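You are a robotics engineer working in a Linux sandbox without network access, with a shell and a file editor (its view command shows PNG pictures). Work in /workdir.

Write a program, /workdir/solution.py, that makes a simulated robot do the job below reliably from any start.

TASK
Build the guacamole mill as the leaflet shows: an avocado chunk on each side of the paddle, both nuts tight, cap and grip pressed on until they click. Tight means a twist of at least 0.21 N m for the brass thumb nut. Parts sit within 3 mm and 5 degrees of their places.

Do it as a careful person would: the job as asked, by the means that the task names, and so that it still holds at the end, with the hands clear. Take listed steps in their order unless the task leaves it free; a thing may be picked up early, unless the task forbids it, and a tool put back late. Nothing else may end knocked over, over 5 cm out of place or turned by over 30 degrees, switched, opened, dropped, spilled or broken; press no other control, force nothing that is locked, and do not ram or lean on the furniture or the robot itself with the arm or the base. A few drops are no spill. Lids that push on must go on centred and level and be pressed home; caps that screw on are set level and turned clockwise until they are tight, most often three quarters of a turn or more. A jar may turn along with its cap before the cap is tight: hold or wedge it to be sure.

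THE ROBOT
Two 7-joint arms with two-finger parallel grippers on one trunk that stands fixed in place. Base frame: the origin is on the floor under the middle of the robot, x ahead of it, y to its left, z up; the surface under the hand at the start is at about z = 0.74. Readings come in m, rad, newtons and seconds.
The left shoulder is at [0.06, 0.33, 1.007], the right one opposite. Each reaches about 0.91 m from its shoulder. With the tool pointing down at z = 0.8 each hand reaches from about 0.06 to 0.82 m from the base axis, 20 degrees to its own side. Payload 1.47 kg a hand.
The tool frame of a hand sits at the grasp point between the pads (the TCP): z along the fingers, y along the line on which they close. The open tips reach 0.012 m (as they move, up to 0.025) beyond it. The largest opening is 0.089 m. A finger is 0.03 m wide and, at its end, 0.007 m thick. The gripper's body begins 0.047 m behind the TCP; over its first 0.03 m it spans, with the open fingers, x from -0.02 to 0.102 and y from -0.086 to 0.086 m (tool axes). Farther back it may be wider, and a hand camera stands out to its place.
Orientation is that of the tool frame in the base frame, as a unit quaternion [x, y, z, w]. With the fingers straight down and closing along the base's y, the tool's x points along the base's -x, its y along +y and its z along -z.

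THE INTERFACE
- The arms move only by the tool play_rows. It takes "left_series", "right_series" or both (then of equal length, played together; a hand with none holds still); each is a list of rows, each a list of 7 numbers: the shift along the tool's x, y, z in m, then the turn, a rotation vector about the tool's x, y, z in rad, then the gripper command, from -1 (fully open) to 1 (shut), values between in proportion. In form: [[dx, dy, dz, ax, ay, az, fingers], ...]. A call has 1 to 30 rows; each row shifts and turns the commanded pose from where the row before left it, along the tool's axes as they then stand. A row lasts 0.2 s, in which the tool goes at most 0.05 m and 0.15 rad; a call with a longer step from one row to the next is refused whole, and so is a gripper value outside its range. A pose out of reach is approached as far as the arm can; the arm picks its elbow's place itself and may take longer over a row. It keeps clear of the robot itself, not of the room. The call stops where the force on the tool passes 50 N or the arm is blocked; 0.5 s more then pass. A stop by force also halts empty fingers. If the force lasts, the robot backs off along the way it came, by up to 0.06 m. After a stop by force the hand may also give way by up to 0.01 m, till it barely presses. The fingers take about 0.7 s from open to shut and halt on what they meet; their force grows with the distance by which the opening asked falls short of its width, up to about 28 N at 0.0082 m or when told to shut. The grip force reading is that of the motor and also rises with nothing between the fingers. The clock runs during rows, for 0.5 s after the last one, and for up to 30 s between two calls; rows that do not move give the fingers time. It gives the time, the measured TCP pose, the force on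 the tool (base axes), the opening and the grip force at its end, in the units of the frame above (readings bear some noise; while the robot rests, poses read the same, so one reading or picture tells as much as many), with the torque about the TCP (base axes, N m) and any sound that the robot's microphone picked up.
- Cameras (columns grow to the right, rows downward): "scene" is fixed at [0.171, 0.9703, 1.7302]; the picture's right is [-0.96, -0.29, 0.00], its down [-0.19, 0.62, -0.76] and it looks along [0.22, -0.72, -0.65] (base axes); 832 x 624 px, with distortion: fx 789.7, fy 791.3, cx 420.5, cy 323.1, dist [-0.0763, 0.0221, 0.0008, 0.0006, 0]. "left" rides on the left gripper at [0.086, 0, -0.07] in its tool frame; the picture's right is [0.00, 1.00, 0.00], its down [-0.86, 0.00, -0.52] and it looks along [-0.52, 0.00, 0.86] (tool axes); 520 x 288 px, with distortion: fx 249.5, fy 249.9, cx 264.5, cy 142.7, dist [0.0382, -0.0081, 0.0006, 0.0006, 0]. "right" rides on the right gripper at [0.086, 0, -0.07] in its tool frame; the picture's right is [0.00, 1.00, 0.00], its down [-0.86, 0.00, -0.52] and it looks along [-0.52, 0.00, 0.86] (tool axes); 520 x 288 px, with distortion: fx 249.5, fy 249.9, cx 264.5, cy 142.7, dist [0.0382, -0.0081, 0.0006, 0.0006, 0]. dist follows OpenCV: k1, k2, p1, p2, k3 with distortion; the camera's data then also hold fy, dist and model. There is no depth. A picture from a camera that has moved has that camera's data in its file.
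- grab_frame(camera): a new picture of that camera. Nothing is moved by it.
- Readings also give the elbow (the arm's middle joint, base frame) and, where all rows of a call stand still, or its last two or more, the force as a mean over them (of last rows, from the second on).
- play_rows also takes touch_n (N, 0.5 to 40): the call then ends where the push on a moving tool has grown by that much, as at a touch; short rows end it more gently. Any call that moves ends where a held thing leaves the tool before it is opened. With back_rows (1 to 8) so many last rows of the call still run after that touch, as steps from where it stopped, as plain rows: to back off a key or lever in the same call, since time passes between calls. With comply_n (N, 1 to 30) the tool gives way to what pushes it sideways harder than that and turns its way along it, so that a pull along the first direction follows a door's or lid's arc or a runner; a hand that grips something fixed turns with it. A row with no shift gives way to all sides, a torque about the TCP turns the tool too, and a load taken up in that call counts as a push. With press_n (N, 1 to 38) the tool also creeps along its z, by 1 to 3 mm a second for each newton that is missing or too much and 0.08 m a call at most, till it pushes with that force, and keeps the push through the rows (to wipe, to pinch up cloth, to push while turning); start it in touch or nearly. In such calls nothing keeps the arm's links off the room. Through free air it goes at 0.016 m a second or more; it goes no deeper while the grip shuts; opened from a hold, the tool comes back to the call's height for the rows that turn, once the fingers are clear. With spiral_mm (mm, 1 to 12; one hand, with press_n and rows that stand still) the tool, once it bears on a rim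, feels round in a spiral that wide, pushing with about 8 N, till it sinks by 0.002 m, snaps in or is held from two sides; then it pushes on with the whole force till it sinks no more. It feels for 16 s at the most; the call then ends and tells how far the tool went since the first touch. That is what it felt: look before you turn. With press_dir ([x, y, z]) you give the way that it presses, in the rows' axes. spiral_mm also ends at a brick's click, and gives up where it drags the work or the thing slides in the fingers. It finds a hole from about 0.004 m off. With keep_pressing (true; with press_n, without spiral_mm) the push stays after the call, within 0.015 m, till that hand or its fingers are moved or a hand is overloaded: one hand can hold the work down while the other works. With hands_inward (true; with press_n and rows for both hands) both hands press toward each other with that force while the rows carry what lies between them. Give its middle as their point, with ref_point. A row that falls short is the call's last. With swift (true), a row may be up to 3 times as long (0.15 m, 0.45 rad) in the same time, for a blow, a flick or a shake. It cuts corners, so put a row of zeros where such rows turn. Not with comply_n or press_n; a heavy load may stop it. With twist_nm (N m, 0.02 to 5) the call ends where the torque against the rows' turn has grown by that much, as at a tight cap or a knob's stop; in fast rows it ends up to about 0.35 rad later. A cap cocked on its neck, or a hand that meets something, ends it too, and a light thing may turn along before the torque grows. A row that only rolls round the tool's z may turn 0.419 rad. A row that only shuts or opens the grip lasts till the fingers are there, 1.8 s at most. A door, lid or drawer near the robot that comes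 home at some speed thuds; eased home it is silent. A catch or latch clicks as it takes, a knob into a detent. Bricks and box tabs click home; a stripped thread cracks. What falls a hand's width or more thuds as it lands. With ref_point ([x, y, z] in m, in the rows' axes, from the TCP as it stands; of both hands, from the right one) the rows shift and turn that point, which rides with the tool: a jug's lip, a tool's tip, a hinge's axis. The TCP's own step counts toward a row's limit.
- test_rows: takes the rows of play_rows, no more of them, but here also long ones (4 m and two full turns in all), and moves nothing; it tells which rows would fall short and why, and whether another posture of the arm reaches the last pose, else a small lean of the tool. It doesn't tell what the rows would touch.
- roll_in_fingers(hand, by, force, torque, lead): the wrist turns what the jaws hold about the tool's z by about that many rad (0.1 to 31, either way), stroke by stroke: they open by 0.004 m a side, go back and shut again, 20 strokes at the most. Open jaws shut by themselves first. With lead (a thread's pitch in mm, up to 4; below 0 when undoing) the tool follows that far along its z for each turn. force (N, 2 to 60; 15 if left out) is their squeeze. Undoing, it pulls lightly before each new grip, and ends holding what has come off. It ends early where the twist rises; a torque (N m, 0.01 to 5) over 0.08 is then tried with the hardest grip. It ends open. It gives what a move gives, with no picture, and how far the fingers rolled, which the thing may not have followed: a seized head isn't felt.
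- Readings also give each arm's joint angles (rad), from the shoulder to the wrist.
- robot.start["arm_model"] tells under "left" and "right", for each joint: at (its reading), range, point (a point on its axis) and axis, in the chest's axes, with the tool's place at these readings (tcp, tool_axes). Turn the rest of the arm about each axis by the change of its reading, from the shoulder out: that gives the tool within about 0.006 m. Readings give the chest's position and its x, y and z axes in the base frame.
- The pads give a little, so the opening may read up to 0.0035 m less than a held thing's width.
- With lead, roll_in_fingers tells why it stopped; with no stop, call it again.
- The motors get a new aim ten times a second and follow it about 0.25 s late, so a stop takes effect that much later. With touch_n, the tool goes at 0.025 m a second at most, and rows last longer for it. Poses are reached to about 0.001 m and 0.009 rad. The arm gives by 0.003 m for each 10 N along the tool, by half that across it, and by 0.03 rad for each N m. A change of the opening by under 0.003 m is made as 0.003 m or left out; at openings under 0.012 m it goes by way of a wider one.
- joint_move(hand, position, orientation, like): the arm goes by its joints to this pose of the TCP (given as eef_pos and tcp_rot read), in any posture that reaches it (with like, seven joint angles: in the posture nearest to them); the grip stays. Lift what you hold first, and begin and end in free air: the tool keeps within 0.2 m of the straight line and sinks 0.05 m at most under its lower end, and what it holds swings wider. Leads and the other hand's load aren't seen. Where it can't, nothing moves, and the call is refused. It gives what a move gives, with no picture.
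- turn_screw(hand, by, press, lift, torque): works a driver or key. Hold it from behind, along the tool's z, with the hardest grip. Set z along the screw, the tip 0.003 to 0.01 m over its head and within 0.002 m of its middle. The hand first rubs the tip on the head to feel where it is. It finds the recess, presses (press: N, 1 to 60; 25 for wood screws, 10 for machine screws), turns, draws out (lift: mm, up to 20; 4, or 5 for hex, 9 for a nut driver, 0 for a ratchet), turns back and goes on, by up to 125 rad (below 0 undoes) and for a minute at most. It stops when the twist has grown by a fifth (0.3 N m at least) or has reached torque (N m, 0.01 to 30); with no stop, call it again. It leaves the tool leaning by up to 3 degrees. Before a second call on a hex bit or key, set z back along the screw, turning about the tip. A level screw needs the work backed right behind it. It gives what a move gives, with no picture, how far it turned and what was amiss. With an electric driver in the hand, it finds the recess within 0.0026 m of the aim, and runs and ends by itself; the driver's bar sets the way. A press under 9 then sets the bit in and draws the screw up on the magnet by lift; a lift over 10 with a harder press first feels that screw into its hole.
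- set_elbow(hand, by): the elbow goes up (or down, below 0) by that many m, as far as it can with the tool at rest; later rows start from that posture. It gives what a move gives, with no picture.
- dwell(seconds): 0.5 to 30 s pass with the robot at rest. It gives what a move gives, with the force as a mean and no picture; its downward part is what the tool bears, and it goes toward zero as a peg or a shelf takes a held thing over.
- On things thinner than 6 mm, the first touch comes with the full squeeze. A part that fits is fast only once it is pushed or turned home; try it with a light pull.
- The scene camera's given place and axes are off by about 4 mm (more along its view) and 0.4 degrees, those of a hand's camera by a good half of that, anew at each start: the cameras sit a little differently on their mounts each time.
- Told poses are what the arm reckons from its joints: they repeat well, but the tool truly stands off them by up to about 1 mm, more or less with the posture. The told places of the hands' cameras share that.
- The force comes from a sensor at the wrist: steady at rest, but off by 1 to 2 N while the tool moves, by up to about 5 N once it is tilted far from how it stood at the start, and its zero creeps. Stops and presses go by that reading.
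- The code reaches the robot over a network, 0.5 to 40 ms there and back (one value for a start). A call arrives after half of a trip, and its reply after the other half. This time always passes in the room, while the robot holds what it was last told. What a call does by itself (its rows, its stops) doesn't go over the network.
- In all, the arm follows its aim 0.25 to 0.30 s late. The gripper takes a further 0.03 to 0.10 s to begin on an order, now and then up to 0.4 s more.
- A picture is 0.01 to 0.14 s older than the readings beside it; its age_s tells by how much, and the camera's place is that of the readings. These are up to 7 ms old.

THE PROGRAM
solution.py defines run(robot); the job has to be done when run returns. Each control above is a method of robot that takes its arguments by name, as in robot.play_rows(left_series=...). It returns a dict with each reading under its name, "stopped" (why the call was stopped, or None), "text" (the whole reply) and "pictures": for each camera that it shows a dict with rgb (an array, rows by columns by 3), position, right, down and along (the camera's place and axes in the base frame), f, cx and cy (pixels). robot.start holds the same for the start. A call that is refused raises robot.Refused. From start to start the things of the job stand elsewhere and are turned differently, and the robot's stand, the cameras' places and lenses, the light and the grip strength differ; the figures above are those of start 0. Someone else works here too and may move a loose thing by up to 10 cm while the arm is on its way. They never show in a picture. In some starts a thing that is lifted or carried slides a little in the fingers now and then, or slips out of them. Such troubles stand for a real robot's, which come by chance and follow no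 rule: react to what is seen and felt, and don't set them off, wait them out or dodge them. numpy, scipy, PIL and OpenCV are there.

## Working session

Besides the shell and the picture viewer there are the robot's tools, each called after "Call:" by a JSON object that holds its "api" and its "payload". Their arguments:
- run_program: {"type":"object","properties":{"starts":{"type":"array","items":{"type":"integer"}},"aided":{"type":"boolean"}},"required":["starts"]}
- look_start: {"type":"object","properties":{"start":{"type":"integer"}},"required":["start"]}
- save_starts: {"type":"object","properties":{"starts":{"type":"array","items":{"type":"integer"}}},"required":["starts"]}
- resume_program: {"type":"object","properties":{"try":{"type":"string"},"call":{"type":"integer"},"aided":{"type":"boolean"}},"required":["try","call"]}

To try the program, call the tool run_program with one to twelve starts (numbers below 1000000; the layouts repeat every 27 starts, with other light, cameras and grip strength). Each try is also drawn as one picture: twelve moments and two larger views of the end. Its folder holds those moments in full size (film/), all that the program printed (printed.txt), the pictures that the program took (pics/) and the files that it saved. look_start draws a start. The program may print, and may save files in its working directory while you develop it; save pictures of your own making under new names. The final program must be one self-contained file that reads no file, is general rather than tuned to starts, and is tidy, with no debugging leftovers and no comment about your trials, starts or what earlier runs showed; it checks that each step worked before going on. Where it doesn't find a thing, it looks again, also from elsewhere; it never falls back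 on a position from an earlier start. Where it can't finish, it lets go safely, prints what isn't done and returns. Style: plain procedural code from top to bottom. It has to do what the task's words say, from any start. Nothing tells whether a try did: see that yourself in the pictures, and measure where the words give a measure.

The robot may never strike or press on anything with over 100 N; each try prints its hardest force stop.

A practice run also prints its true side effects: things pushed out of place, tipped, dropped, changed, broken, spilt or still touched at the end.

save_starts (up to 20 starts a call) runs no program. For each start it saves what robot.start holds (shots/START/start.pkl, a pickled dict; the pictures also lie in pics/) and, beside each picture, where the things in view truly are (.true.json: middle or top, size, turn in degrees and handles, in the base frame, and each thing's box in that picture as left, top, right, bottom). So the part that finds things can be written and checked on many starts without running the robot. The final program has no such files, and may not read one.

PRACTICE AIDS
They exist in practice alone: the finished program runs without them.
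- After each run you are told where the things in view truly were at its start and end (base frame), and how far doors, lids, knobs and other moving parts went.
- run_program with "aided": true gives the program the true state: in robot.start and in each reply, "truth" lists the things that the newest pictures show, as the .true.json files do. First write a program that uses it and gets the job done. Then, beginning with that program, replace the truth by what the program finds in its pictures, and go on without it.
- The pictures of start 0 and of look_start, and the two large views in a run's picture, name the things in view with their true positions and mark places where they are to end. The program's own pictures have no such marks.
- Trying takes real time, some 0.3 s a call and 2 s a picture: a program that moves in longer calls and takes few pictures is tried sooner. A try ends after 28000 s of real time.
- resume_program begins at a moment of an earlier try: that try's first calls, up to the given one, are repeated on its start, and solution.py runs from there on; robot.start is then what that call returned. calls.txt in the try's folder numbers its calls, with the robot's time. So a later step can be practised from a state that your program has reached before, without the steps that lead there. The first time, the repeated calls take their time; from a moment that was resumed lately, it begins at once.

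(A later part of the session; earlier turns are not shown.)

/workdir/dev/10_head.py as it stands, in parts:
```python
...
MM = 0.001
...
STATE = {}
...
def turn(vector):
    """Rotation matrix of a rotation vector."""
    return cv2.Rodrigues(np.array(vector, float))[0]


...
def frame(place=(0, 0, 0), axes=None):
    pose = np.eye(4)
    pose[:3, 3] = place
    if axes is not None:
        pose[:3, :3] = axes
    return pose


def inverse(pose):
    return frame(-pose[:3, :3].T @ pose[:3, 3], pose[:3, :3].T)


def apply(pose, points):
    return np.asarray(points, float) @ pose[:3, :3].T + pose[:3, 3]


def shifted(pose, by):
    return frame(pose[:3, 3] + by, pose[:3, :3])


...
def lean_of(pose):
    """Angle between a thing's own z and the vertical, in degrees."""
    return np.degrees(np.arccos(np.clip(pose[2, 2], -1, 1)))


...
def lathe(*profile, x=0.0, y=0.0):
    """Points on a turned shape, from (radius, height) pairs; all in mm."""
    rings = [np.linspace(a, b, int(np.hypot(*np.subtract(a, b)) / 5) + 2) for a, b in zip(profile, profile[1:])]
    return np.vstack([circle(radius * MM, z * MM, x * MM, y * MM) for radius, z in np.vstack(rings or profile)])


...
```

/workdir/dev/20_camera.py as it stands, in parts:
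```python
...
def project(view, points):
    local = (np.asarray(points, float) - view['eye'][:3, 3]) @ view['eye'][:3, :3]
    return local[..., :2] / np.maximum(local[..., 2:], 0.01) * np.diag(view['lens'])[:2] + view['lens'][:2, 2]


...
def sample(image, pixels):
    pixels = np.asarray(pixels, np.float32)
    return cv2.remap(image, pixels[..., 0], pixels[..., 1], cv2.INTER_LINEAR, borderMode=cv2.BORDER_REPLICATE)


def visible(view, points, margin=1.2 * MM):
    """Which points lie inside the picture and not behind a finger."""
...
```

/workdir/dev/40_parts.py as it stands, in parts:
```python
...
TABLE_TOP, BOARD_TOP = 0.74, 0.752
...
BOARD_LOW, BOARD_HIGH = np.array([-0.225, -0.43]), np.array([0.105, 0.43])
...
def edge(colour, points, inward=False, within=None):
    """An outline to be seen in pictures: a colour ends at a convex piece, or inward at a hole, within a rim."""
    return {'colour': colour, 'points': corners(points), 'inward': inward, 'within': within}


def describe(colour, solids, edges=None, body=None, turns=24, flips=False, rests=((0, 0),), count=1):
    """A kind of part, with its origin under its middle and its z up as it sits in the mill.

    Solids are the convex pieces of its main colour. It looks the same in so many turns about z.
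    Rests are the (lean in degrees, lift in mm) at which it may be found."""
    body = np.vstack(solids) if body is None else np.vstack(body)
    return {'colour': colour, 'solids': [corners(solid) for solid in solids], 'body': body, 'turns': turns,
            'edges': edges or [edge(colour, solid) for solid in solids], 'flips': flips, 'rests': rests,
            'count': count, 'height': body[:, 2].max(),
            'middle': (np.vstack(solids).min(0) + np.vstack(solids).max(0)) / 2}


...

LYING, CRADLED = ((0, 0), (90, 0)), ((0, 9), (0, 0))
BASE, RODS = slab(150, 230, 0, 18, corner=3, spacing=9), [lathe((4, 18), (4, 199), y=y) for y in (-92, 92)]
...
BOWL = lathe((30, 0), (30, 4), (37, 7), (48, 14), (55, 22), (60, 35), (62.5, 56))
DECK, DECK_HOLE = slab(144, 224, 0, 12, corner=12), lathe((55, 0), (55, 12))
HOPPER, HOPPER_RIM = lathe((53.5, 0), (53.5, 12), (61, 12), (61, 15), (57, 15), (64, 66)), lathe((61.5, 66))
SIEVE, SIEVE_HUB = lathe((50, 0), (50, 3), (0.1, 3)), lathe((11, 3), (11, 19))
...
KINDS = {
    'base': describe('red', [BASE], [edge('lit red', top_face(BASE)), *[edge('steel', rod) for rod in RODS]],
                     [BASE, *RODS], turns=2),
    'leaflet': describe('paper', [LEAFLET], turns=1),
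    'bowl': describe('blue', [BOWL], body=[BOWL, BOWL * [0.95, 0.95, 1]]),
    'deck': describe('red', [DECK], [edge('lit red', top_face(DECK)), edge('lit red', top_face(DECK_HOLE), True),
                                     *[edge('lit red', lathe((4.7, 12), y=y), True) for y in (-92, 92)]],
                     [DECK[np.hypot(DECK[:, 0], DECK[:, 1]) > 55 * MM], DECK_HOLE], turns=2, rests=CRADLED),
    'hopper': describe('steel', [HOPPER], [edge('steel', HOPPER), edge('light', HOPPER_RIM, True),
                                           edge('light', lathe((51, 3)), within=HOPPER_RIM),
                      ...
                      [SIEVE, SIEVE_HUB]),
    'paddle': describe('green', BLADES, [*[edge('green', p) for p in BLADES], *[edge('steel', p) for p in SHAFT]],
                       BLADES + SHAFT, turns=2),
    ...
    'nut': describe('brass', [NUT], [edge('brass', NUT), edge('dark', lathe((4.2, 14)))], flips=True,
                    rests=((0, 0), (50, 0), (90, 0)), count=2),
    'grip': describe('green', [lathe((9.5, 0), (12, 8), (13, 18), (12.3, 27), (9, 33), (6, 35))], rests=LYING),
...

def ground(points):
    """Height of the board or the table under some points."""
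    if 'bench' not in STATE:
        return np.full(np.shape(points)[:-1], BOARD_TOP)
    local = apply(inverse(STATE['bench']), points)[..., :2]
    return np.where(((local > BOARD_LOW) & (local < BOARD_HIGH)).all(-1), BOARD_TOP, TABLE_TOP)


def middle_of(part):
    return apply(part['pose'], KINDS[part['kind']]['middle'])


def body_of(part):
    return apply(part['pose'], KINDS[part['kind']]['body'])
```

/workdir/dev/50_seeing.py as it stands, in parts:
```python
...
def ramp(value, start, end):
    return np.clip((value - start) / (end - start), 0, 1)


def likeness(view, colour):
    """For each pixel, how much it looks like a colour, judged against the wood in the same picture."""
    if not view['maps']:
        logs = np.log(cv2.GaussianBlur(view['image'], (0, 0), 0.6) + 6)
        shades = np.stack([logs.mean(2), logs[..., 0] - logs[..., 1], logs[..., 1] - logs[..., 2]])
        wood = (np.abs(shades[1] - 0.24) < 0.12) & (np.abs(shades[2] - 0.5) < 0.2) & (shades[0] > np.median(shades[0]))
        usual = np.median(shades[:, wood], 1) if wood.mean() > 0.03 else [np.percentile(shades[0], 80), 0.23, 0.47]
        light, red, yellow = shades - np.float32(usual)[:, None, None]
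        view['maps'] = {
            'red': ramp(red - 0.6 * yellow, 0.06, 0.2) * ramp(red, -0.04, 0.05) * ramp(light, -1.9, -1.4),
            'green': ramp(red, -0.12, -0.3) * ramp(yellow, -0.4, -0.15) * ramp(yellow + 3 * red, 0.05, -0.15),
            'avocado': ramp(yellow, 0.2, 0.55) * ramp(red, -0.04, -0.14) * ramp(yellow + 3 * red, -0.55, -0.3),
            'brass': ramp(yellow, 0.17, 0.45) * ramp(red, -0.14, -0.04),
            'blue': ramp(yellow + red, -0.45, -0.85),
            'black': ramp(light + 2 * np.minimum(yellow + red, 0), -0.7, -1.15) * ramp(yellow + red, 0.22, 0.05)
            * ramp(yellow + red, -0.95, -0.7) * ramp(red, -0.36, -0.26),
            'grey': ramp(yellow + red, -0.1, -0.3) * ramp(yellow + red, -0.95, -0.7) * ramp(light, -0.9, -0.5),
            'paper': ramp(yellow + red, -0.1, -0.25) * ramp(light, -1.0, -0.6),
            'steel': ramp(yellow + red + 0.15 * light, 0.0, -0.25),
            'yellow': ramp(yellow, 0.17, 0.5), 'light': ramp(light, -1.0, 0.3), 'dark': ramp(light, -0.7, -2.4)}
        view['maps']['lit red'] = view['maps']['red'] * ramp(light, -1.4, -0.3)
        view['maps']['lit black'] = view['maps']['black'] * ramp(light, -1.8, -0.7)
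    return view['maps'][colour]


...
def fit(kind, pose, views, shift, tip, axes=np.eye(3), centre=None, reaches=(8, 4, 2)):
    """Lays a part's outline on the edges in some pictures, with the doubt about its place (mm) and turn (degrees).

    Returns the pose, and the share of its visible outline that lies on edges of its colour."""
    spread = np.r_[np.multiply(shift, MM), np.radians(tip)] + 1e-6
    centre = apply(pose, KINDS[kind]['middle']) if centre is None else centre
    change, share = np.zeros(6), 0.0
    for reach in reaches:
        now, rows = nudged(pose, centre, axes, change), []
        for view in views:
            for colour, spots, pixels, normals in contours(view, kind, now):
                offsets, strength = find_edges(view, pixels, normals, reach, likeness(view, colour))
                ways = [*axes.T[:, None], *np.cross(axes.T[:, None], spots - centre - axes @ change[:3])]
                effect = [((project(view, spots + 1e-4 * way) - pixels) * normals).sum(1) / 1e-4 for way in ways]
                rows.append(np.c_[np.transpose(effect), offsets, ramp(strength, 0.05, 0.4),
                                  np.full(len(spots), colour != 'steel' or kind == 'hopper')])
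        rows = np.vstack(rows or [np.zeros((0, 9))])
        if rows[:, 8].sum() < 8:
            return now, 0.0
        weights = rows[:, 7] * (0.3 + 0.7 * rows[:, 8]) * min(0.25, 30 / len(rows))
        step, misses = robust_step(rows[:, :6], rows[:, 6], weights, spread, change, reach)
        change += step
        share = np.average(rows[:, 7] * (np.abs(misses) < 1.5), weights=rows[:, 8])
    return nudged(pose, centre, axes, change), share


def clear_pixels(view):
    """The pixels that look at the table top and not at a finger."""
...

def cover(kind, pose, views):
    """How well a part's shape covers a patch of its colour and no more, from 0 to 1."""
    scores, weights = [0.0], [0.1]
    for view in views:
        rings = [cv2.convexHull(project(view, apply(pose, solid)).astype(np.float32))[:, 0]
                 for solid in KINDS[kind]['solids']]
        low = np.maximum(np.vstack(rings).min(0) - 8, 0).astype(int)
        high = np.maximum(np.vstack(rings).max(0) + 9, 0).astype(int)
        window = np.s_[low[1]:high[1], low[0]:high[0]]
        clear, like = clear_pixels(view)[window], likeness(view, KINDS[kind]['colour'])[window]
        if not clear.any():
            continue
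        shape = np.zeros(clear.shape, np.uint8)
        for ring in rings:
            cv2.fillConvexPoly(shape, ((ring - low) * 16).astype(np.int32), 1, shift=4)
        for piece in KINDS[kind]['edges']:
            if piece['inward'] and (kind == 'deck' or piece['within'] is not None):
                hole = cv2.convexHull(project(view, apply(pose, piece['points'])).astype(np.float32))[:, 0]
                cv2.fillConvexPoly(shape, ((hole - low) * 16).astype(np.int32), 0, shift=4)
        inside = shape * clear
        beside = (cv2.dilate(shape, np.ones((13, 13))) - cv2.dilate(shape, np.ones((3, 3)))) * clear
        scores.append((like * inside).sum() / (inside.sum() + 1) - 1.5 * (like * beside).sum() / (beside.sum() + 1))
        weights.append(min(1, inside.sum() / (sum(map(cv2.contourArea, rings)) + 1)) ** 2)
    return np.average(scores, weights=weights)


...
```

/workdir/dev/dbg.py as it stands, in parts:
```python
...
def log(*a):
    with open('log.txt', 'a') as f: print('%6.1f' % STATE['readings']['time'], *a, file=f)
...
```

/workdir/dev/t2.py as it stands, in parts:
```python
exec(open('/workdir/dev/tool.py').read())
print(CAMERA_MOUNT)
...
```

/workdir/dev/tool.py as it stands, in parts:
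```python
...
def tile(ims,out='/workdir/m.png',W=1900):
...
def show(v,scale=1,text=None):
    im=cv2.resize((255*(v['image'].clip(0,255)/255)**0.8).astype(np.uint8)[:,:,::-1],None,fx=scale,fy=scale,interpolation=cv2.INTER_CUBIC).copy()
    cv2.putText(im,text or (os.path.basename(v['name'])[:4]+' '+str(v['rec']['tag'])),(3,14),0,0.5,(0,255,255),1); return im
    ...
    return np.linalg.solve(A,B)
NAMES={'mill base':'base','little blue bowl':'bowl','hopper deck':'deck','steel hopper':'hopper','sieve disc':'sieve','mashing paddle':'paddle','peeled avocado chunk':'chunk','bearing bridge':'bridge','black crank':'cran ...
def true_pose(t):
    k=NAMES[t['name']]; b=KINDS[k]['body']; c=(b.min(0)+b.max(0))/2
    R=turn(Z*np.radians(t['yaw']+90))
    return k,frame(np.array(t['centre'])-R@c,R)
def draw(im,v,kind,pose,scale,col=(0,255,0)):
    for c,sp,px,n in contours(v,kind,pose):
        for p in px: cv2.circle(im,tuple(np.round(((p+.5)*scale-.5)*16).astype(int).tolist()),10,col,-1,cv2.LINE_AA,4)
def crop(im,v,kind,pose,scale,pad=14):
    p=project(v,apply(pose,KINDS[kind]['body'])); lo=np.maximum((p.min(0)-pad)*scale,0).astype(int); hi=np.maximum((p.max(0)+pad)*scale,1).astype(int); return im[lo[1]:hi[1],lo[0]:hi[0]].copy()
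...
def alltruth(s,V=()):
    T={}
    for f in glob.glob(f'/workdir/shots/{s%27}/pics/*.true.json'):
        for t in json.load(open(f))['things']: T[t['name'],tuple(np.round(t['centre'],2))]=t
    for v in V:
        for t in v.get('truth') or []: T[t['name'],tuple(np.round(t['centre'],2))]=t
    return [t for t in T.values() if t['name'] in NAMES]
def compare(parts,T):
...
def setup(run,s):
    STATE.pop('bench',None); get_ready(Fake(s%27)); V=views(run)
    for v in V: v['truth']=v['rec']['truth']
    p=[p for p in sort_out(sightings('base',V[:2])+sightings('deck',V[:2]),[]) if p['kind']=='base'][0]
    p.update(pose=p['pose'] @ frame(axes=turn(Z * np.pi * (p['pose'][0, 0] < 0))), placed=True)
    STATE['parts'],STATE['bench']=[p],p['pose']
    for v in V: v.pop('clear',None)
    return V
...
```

```bash
cd /workdir; cat > /tmp/t.py <<'E'
exec(open('/workdir/dev/tool.py').read())
ims=[]
for s in (27,32,38,45):
    V=setup(f'011_start{s}',s); T=alltruth(s,V)
    k,P=true_pose([t for t in T if t['name']=='steel hopper'][0])
    v=V[-3]
    ims.append(crop(show(v,2,' '),v,k,P,2))
    for c in ('steel','grey','light'):
        ims.append(crop(cv2.resize(np.uint8(likeness(v,c)*255)[...,None].repeat(3,2),None,fx=2,fy=2),v,k,P,2))
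    k,P=true_pose([t for t in T if t['name']=='mashing paddle'][0])
    for v in V[3:5]:
        if visible(v,P[None,:3,3])[0]:
            im=show(v,3,' '); draw(im,v,k,P,3); ims.append(crop(im,v,k,P,3))
            ims.append(crop(cv2.resize(np.uint8(likeness(v,'green')*255)[...,None].repeat(3,2),None,fx=3,fy=3),v,k,P,3))
tile(ims)
E
python3 /tmp/t.py
```

```text
(no output)
```

View /workdir/m.png

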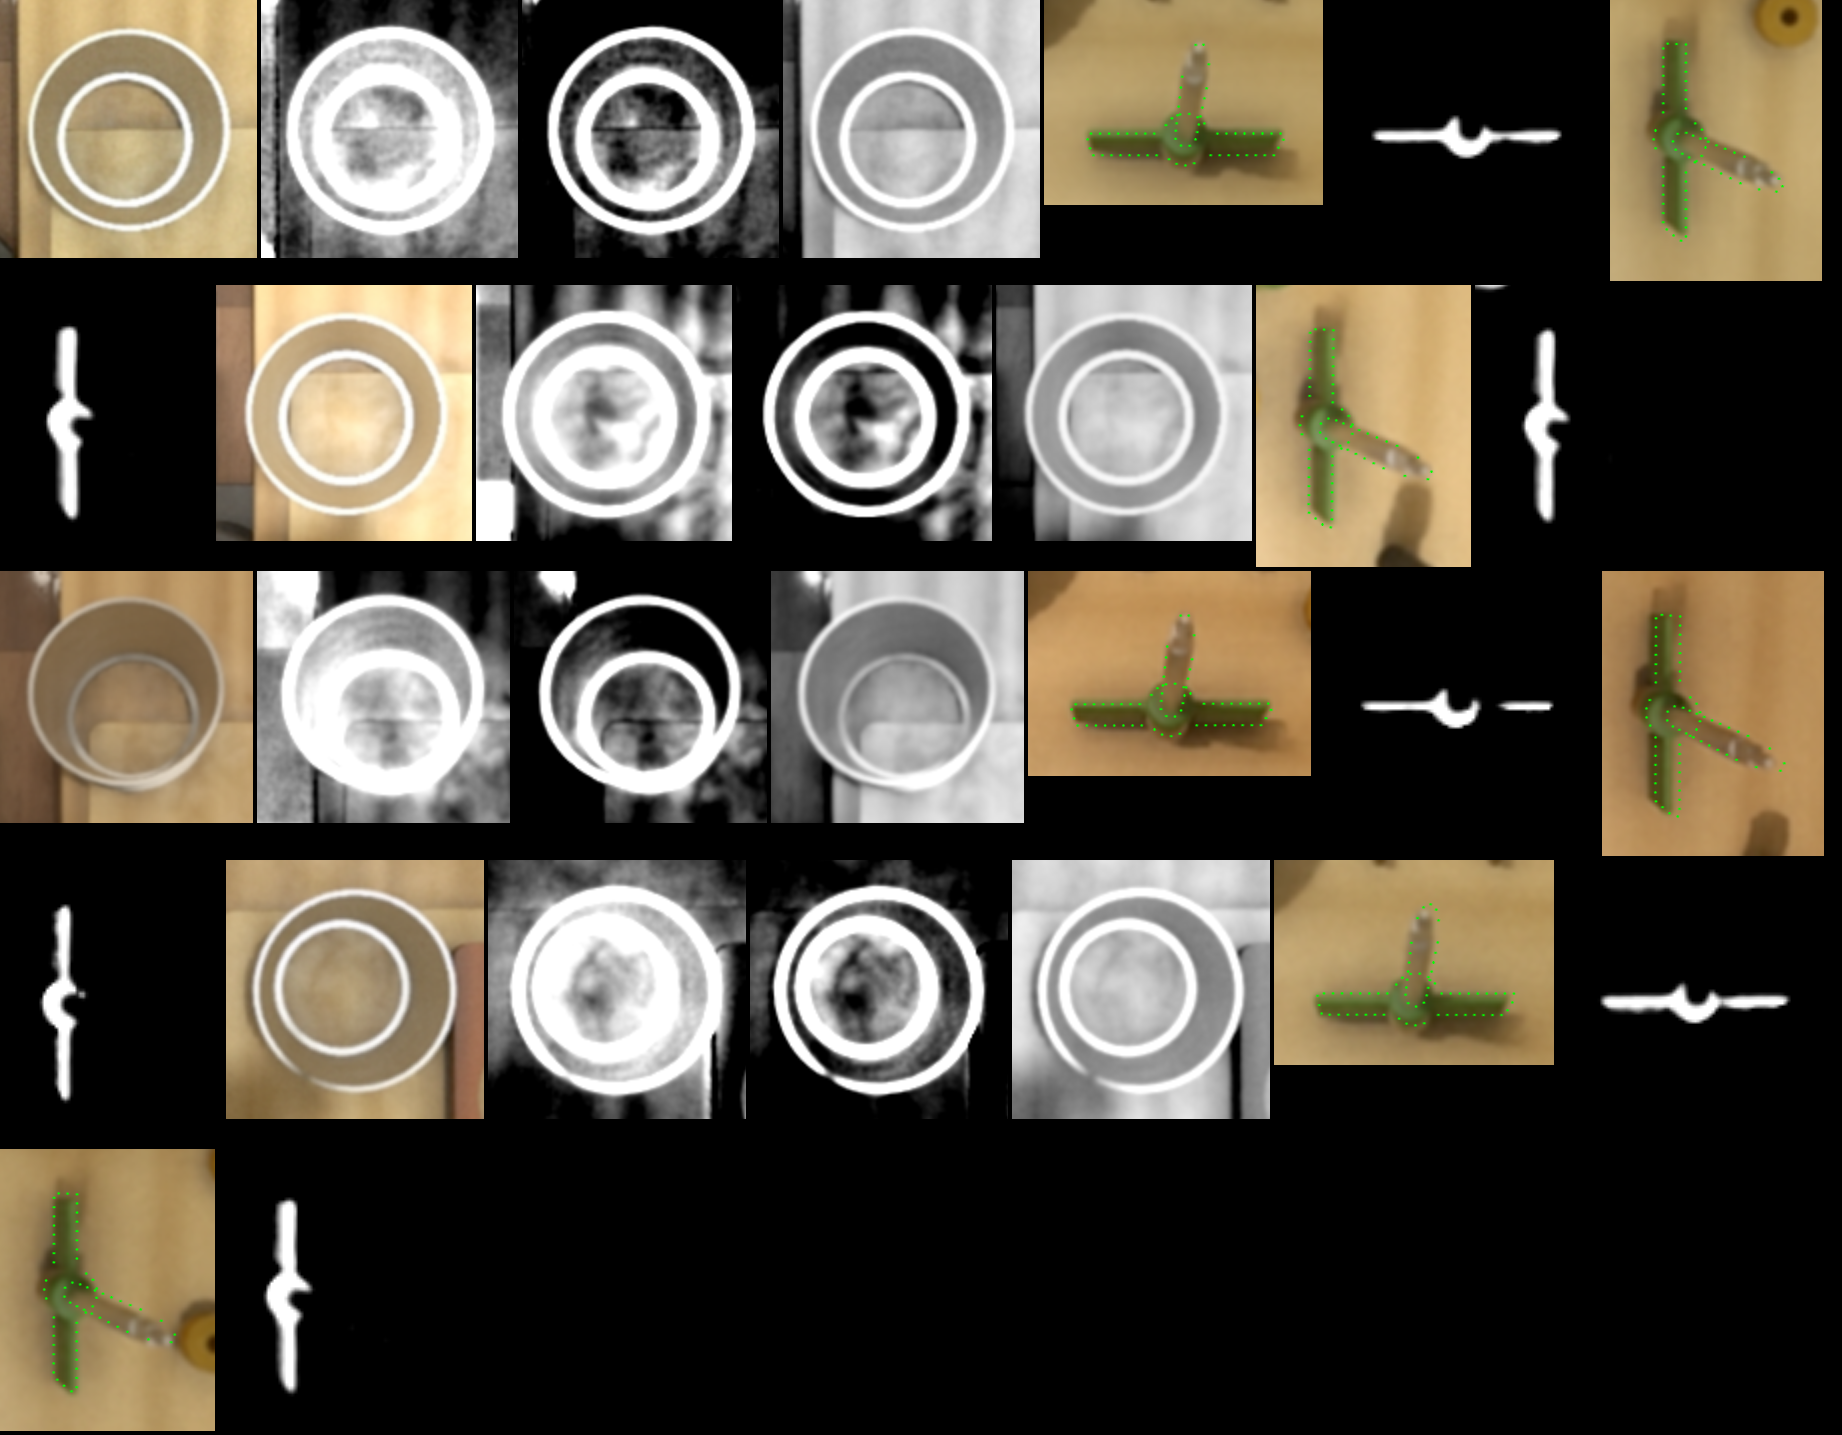

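```bash
cd /workdir; cat > /tmp/t.py <<'E'
exec(open('/workdir/dev/tool.py').read())
import matplotlib; matplotlib.use('Agg'); import matplotlib.pyplot as plt
def shades(view):
    logs = np.log(cv2.GaussianBlur(view['image'], (0, 0), 0.6) + 6)
    shades = np.stack([logs.mean(2), logs[..., 0] - logs[..., 1], logs[..., 1] - logs[..., 2]])
    wood = (np.abs(shades[1] - 0.24) < 0.12) & (np.abs(shades[2] - 0.5) < 0.2) & (shades[0] > np.median(shades[0]))
    usual = np.median(shades[:, wood], 1) if wood.mean() > 0.03 else [np.percentile(shades[0], 80), 0.23, 0.47]
    return shades - np.float32(usual)[:, None, None], usual
D={}
for s in (27,28,30,31,32,38,41,45):
    V=setup(f'011_start{s}',s); T=alltruth(s,V)
    for v in V[1:]:
        S,u=shades(v); allm=np.zeros(S.shape[1:],np.uint8)
        for t in T:
            k,P=true_pose(t)
            if t['tilt']>3 or k not in('paddle','chunk','short spacer','long spacer','nut','crank'): continue
            m=np.zeros(S.shape[1:],np.uint8)
            for so in KINDS[k]['solids'][:1]: cv2.fillConvexPoly(m,cv2.convexHull(project(v,apply(P,so)).astype(np.int32)),1)
            e=cv2.erode(m,np.ones((4,4)))*clear_pixels(v)>0
            D.setdefault(k,[]).append(S[:,e][:,::3])
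            e=(cv2.dilate(m,np.ones((15,15)))-cv2.dilate(m,np.ones((7,7))))*clear_pixels(v)>0
            D.setdefault('around',[]).append(S[:,e][:,::15])
f,ax=plt.subplots(1,3,figsize=(19,7))
for k,c in (('around','orange'),('nut','r'),('crank','gray'),('long spacer','k'),('chunk','y'),('short spacer','c'),('paddle','g')):
    d=np.hstack(D[k]); ax[0].plot(d[1],d[2],'.',ms=2,color=c,label=k); ax[1].plot(d[1],d[0],'.',ms=2,color=c); ax[2].plot(d[2],d[0],'.',ms=2,color=c)
for a,x,y in zip(ax,('red','red','yellow'),('yellow','light','light')): a.set_xlabel(x); a.set_ylabel(y); a.grid()
ax[0].legend(); plt.tight_layout(); plt.savefig('m.png',dpi=90)
E
python3 /tmp/t.py
```

```text
Traceback (most recent call last):
  File "/tmp/t.py", line 2, in <module>
    import matplotlib; matplotlib.use('Agg'); import matplotlib.pyplot as plt
    ^^^^^^^^^^^^^^^^^
ModuleNotFoundError: No module named 'matplotlib'
```

View /workdir/m.png

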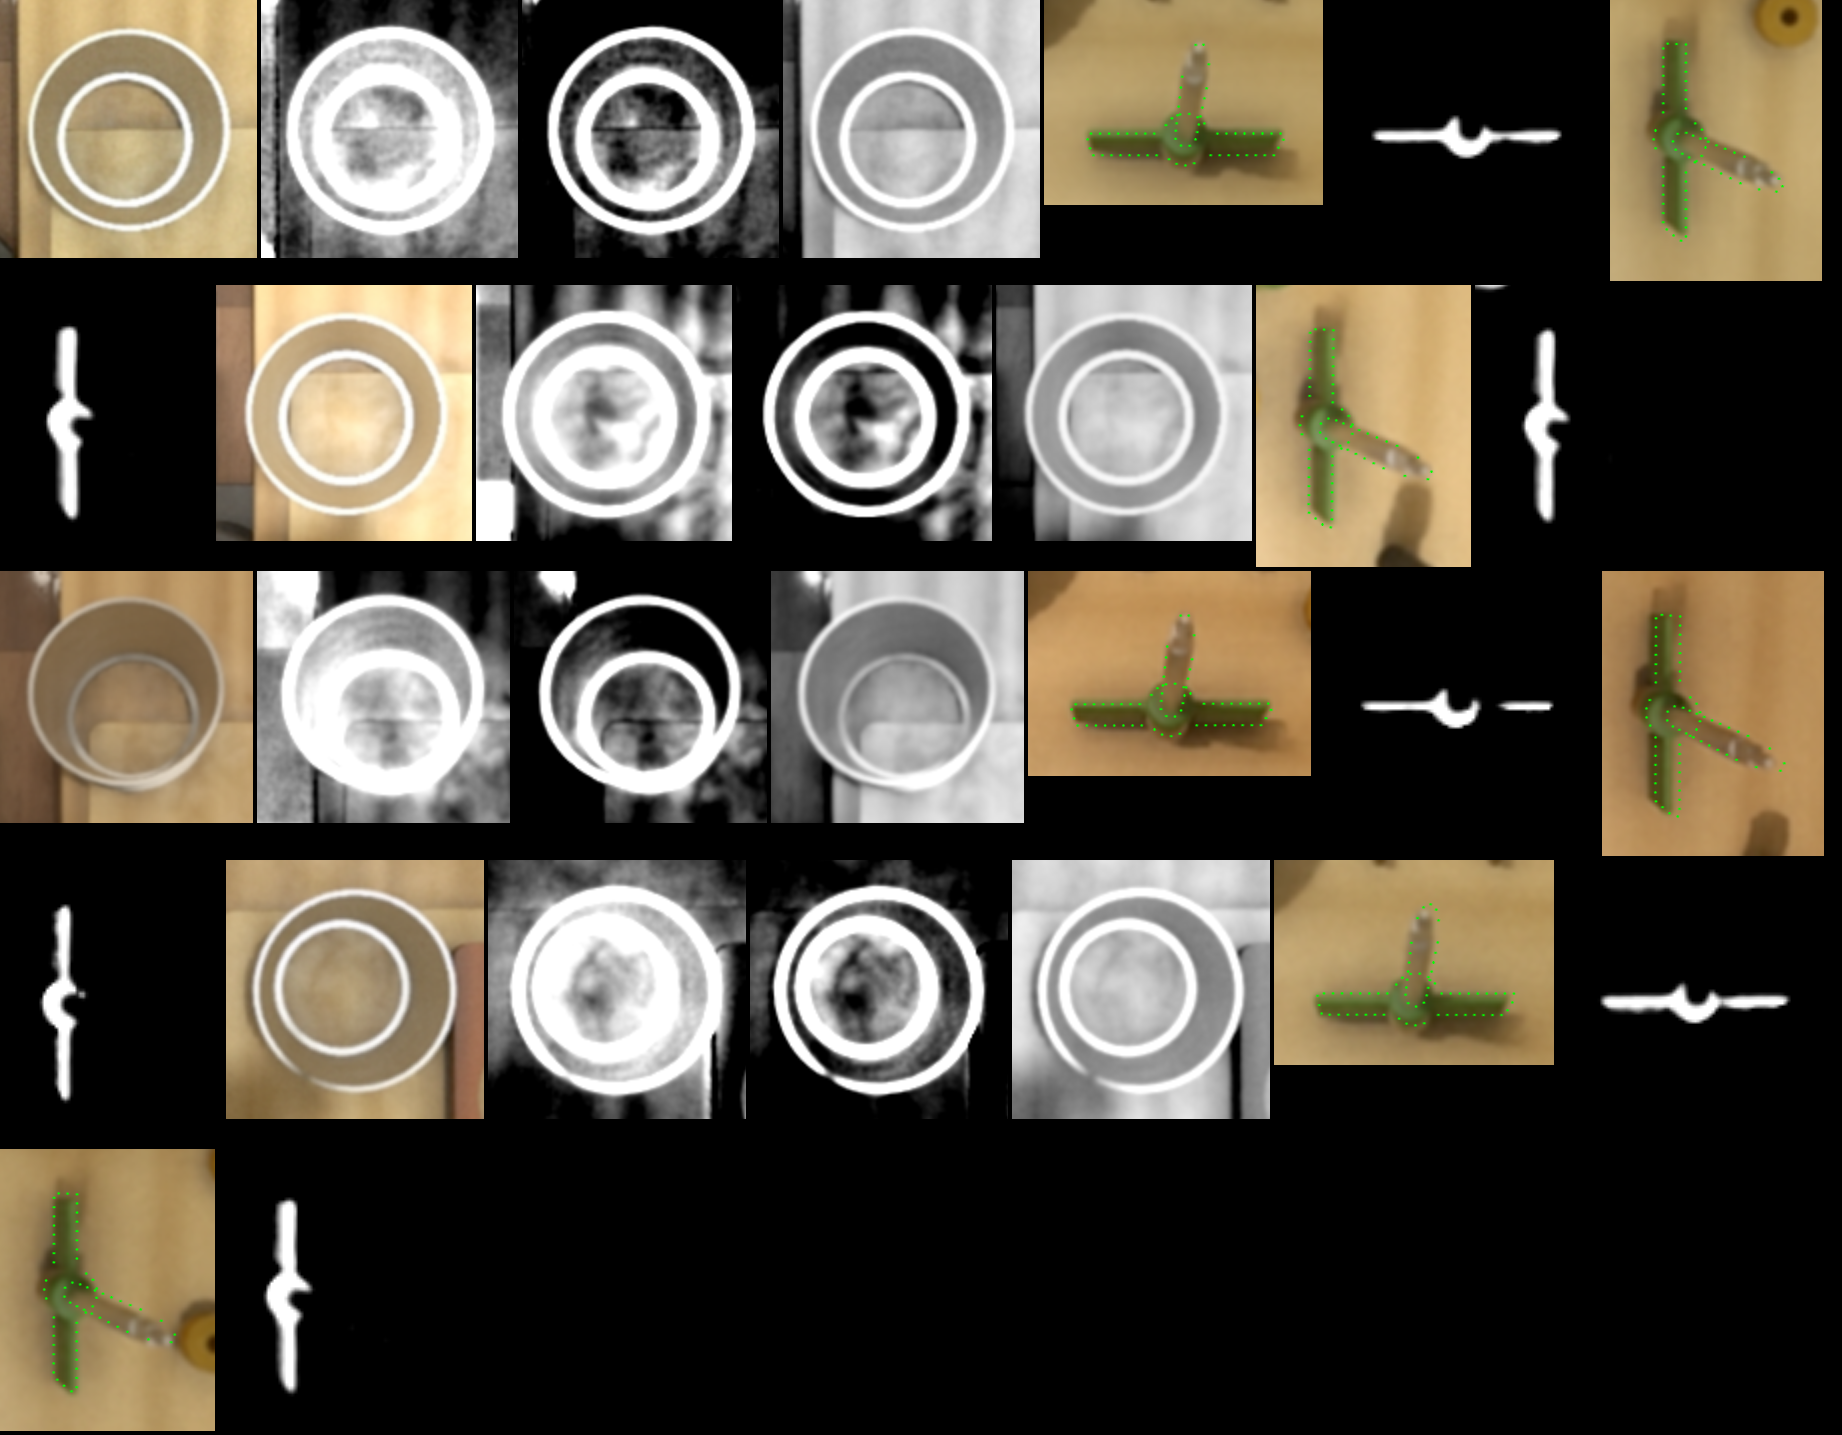

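```bash
cd /workdir; python3 - <<'E'
s=open('/tmp/t.py').read()
s=s.replace("import matplotlib; matplotlib.use('Agg'); import matplotlib.pyplot as plt\n","")
s=s[:s.index('f,ax=')]+'''
R={0:(-2.2,0.4),1:(-0.7,0.4),2:(-0.8,1.4)}; ims=[]
for a,b in ((1,2),(1,0),(2,0)):
    im=np.full((520,520,3),255,np.uint8)
    f=lambda v,i:np.int32((np.asarray(v)-R[i][0])/(R[i][1]-R[i][0])*519).clip(0,519)
    for g in np.arange(-2.2,1.5,0.2):
        c=(0,0,0) if abs(g)<1e-6 else (220,220,220); im[:,f(g,a)]=c; im[519-f(g,b)]=c
        cv2.putText(im,'%.1f'%g,(int(f(g,a))-8,515),0,0.35,(0,0,0)); cv2.putText(im,'%.1f'%g,(0,519-int(f(g,b))),0,0.35,(0,0,0))
    for k,c in (('around',(0,165,255)),('nut',(0,0,255)),('crank',(150,150,150)),('long spacer',(0,0,0)),('chunk',(200,0,200)),('short spacer',(255,200,0)),('paddle',(0,140,0))):
        d=np.hstack(D[k])
        for x,y in zip(f(d[a],a),f(d[b],b)): im[519-y:521-y,x:x+2]=c
    ims.append(im)
tile(ims)
'''
open('/tmp/t.py','w').write(s)
E
python3 /tmp/t.py && echo ok
```

```text
ok
```

View /workdir/m.png

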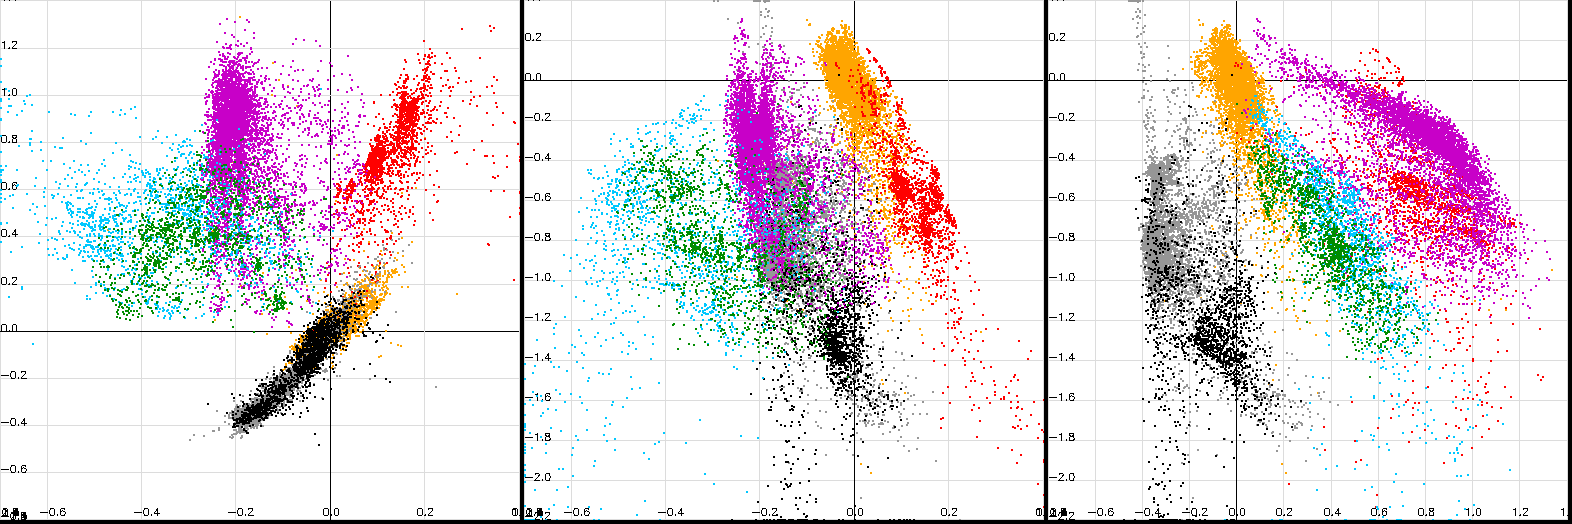

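```bash
cd /workdir; python3 - <<'E'
p='dev/50_seeing.py'; s=open(p).read()
a=s.index("            'green': ramp"); b=s.index("            'brass':")
s=s[:a]+"""            'green': ramp(red, -0.03, -0.12) * ramp(yellow - 2 * red, 0.15, 0.35) * (1 - ripe),
            'avocado': ramp(red, 0.04, -0.08) * ramp(yellow, 0.15, 0.4) * ripe,
"""+s[b:]
s=s.replace("        view['maps'] = {\n","        ripe = ramp(yellow + red + 0.7 * light, -0.1, 0.1)\n        view['maps'] = {\n")
s=s.replace("""ramp(strength, 0.05, 0.4),
                                  np.full(len(spots), colour != 'steel' or kind == 'hopper')])""","""ramp(strength, 0.05, 0.4),
                                  np.full(len(spots), colour != 'steel')])""")
a=s.index("def cover(")
s=s[:a]+'''def silhouette(kind, to_pixels, size):
    """A part's main colour as a mask, and a band beside it."""
    shape = np.zeros(size, np.uint8)
    for value, pieces in ((1, KINDS[kind]['solids']), (0, KINDS[kind]['holes'])):
        for piece in pieces:
            cv2.fillConvexPoly(shape, cv2.convexHull(np.int32(to_pixels(piece) * 16)), value, shift=4)
    return shape, cv2.dilate(shape, np.ones((13, 13))) - cv2.dilate(shape, np.ones((3, 3)))


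def cover(kind, pose, views):
    """How well a part's shape covers a patch of its colour and no more, from 0 to 1."""
    scores, weights = [0.0], [0.1]
    for view in views:
        points = apply(pose, np.vstack(KINDS[kind]['solids']))
        pixels = project(view, points)
        low, high = np.int32(np.maximum([pixels.min(0) - 8, pixels.max(0) + 9], 0))
        window = np.s_[low[1]:high[1], low[0]:high[0]]
        clear, like = clear_pixels(view)[window], likeness(view, KINDS[kind]['colour'])[window]
        if clear.any():
            inside, beside = silhouette(kind, lambda piece: project(view, apply(pose, piece)) - low, clear.shape) * clear
            scores.append((like * inside).sum() / (inside.sum() + 1) - 1.5 * (like * beside).sum() / (beside.sum() + 1))
            weights.append(sample(clear_pixels(view), pixels[None]).mean() ** 2)
    return np.average(scores, weights=weights)


def resting(kind, middle, heading, lean, level):
    """The pose of a part with its middle over a spot and its lowest point on a level."""
    axes = turn(Z * heading) @ turn(Y * np.radians(lean))
    pose = frame(middle - axes @ KINDS[kind]['middle'], axes)
    return shifted(pose, Z * (level - apply(pose, KINDS[kind]['body'])[:, 2].min()))


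def is_tipped(pose):
    return 4 < lean_of(pose) < 80


def can_rest(kind, pose):
    """Whether a part could stay so: on the board, on the table, or tipped over the board's edge."""
    points = apply(pose, KINDS[kind]['body'])
    beyond, height = off_board(points), points[:, 2] - BOARD_TOP
    if height.min() > -4 * MM:
        return off_board(apply(pose, KINDS[kind]['middle'])) < 5 * MM
    return beyond[height < -3 * MM].min() > -5 * MM and (not is_tipped(pose) or np.hypot(beyond, height).min() < 6 * MM)


def mosaic(views, colour, z):
    """A colour's likeness on a level plane, as the mean over some pictures, and the spots of its cells."""
    spots = np.stack(np.meshgrid(np.arange(0.12, 0.92, 0.002), np.arange(-0.76, 0.6, 0.002), [z]), -1)[:, :, 0]
    total, weight = 0, 1e-3
    for view in views:
        pixels = project(view, spots)
        clear = sample(clear_pixels(view), pixels)
        total, weight = total + clear * sample(likeness(view, colour), pixels), weight + clear
    return np.float32(total / weight), spots


def seeds(kind, views, lean):
    """The spots and headings at which the shape of a kind of part, seen from above, matches its colour."""
    poses = [resting(kind, np.zeros(3), heading, lean, BOARD_TOP - 4 * MM)
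             for heading in np.arange(0, np.pi, np.pi / 12 if lean or KINDS[kind]['turns'] < 3 else np.pi)]
    like, spots = mosaic(views, KINDS[kind]['colour'], apply(poses[0], KINDS[kind]['middle'])[2])
    half = int(np.ptp(np.vstack(KINDS[kind]['solids']), axis=0).max() / 0.003) + 8
    matches = []
    for pose in poses:
        inside, beside = silhouette(kind, lambda piece: apply(pose, piece)[:, :2] / 0.002 + half, (2 * half + 1,) * 2)
        kernel = np.float32(inside / inside.sum() - 0.8 * beside / beside.sum())
        matches.append(cv2.filter2D(like, -1, kernel, borderType=cv2.BORDER_CONSTANT))
    best = cv2.GaussianBlur(np.max(matches, 0), (0, 0), 1)
    peaks = np.argwhere((best == cv2.dilate(best, np.ones((13, 13)))) & (best > max(0.15, 0.35 * best.max())))
    return [(spots[row, column], np.argmax([match[row, column] for match in matches]) * np.pi / 12)
            for row, column in sorted(peaks, key=lambda peak: -best[tuple(peak)])[:8]]


def settle(kind, pose, views, shift=8, reaches=(8, 4, 2)):
    """Fits a part that rests on the bench; returns its pose and how well it shows."""
    axes = turn(Z * np.arctan2(pose[1, 2], pose[0, 2]))
    points = apply(pose, KINDS[kind]['body'])
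    if is_tipped(pose):
        pose, share = fit(kind, pose, views, (shift, shift, 0.3), (3, 10, 15), axes, points[points[:, 2].argmin()], reaches)
    elif lean_of(pose) > 45:
        pose, share = fit(kind, pose, views, (shift, shift, 0.4), (0.1, 1, 15), axes, None, reaches)
    else:
        pose, share = fit(kind, pose, views, (shift, shift, 0.3), (0.1, 0.1, 10), axes, None, reaches)
    return pose, (share + cover(kind, pose, views)) / 2 - 0.04 * is_tipped(pose)


def sightings(kind, views):
    """Where a kind of part seems to be in some pictures, as new parts."""
    found = []
    for lying in {lean == 90 for lean, _ in KINDS[kind]['rests']}:
        for spot, angle in seeds(kind, views, 90 * lying):
            for lean, level in [rest for rest in KINDS[kind]['rests'] if (rest[0] == 90) == lying]:
                count = 8 if lean else 1 if KINDS[kind]['turns'] > 2 else 4
                poses = [resting(kind, spot, angle + 2 * np.pi * k / count, lean, level) for k in range(count)]
                scores = [cover(kind, pose, views) if can_rest(kind, pose) else 0 for pose in poses]
                for index in np.argsort(scores)[-2:]:
                    if scores[index] > 0.05:
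                        pose, score = settle(kind, poses[index], views)
                        if score > 0.4 and can_rest(kind, pose):
                            found.append({'kind': kind, 'pose': pose, 'score': score, 'placed': False})
    return found


def sort_out(found, known):
    """The best of some parts that neither overlap a known part nor outnumber their kind."""
    parts = list(known)
    for part in sorted(found, key=lambda part: -part['score']):
        clash = any(np.linalg.norm(body_of(other) - middle_of(part), axis=1).min() < 8 * MM
                    or np.linalg.norm(middle_of(other) - middle_of(part)) < 17 * MM for other in parts)
        if not clash and sum(other['kind'] == part['kind'] for other in parts) < KINDS[part['kind']]['count']:
            parts.append(part)
    return parts[len(known):]
'''
s=s.replace("""    pixels = np.asarray(pixels, np.float32)
    return cv2.remap""","""    pixels = np.asarray(pixels, np.float32)
    return cv2.remap""")
open(p,'w').write(s)

p='dev/40_parts.py'; s=open(p).read()
s=s.replace("def describe(colour, solids, edges=None, body=None, turns=24, flips=False, rests=((0, 0),), count=1):",
"def describe(colour, solids, edges=None, body=None, holes=(), turns=24, flips=False, rests=(), count=1):")
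s=s.replace("""    Solids are the convex pieces of its main colour. It looks the same in so many turns about z.
    Rests are the (lean in degrees, lift in mm) at which it may be found.\"\"\"""","""    Its main colour shows on some convex solids, less some holes. It looks the same in so many turns about z.
    Rests are the leans in degrees and the levels at which it may be found, besides upright on board or table.\"\"\"""")
s=s.replace("""'flips': flips, 'rests': rests,
            'count': count, 'height': body[:, 2].max(),""","""'holes': holes, 'flips': flips,
            'rests': (*rests, (0, BOARD_TOP), (0, TABLE_TOP)), 'count': count, 'height': body[:, 2].max(),""")
s=s.replace("LYING, CRADLED = ((0, 0), (90, 0)), ((0, 9), (0, 0))","LYING, TIPPED, CRADLED = [(90, BOARD_TOP), (90, TABLE_TOP)], [(11, TABLE_TOP)], [(0, BOARD_TOP + 9 * MM)]")
s=s.replace("HOPPER, HOPPER_RIM = lathe((53.5, 0), (53.5, 12), (61, 12), (61, 15), (57, 15), (64, 66)), lathe((61.5, 66))",
"HOPPER, HOPPER_RIM = lathe((53.5, 0), (53.5, 12), (61, 12), (61, 15), (57, 15), (64, 66)), lathe((61.5, 66))")
a=s.index("    'hopper': describe"); b=s.index("    'paddle':")
s=s[:a]+"""    'hopper': describe('grey', [lathe((65.5, 66))],
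                       [edge('grey', lathe((64, 66))), edge('grey', HOPPER_RIM, True),
                        edge('grey', lathe((51, 3)), within=HOPPER_RIM), edge('grey', lathe((45, 3)), True, HOPPER_RIM)],
                       [HOPPER, lathe((45, 3), (51, 3), (55, 15), (61.5, 66))], [lathe((60, 66))], rests=TIPPED),
    'sieve': describe('grey', [SIEVE], [edge('grey', SIEVE), edge('brass', SIEVE_HUB), edge('dark', lathe((4.6, 19)))],
                      [SIEVE, SIEVE_HUB], rests=TIPPED),
"""+s[b:]
s=s.replace("body=[BOWL, BOWL * [0.95, 0.95, 1]])","body=[BOWL, BOWL * [0.95, 0.95, 1]], rests=TIPPED)")
s=s.replace("> 55 * MM], DECK_HOLE], turns=2, rests=CRADLED)","> 55 * MM], DECK_HOLE], [DECK_HOLE],\n                     turns=2, rests=CRADLED)")
s=s.replace("rests=((0, 0), (50, 0), (90, 0)), count=2)","rests=[*LYING, (30, TABLE_TOP), (55, TABLE_TOP)], count=2)")
a=s.index("def ground("); b=s.index("def middle_of")
s=s[:a]+'''def off_board(points):
    """How far some points lie beyond the board's edge; before the mill is found, all count as on the board."""
    if 'bench' not in STATE:
        return np.full(np.shape(points)[:-1], -1.0)
    local = apply(inverse(STATE['bench']), points)[..., :2]
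    return np.maximum(BOARD_LOW - local, local - BOARD_HIGH).max(-1)


def ground(points):
    """Height of the board or the table under some points."""
    return np.where(off_board(points) < 0, BOARD_TOP, TABLE_TOP)


'''+s[b:]
open(p,'w').write(s)
p='dev/20_camera.py'; s=open(p).read()
open(p,'w').write(s)
E
cat > /tmp/t.py <<'E'
exec(open('/workdir/dev/tool.py').read())
import time
for s in (27,28,30,31,32,38,41,45):
    V=setup(f'011_start{s}',s); t=time.time()
    f=[x for k in KINDS if k not in('base','leaflet') for x in sightings(k,V)]
    P=STATE['parts']+sort_out(f,STATE['parts'])
    print(s,'%.1fs'%(time.time()-t),compare(P,alltruth(s,V)))
E
python3 /tmp/t.py
```

```text
27 8.0s  ?grip(0.88,[ 0.432 -0.201  0.765],L90) nut(0.63 e[0 0 3] L90/50) short spacer(0.51 e[ 3  2 21] L0/90) MISSING bowl
28 9.0s  ?grip(0.84,[ 0.364 -0.164  0.765],L89) nut(0.59 e[0 1 4] L54/52) hopper(0.49 e[ 0 -1  0] L0/0)
30 8.6s  ?grip(0.95,[ 0.408 -0.153  0.765],L90) long spacer(0.66 e[4 2 1] L89/90) bowl(0.50 e[16  2 -6] L0/13) hopper(0.42 e[-1  1  0] L0/0)
31 7.4s  ?grip(0.94,[ 0.259 -0.065  0.765],L89) long spacer(0.71 e[ 1 -1 -5] L89/85)
32 7.3s  ?grip(0.89,[ 0.296 -0.189  0.765],L90) ?cap(0.65,[ 0.219 -0.095  0.749],L90)
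38 8.2s  ?grip(0.94,[ 0.29  -0.186  0.765],L89) cap(0.81 e[-1 -1  0] L90/0) nut(0.63 e[ 4 -1  1] L89/65) hopper(0.49 e[0 2 0] L9/10) MISSING long spacer
41 7.2s  ?grip(0.88,[ 0.327 -0.165  0.765],L90) nut(0.70 e[ 0 -5  1] L90/90)
45 5.9s  crank(0.76 e[-2  1 -9] L0/0) MISSING bowl
```

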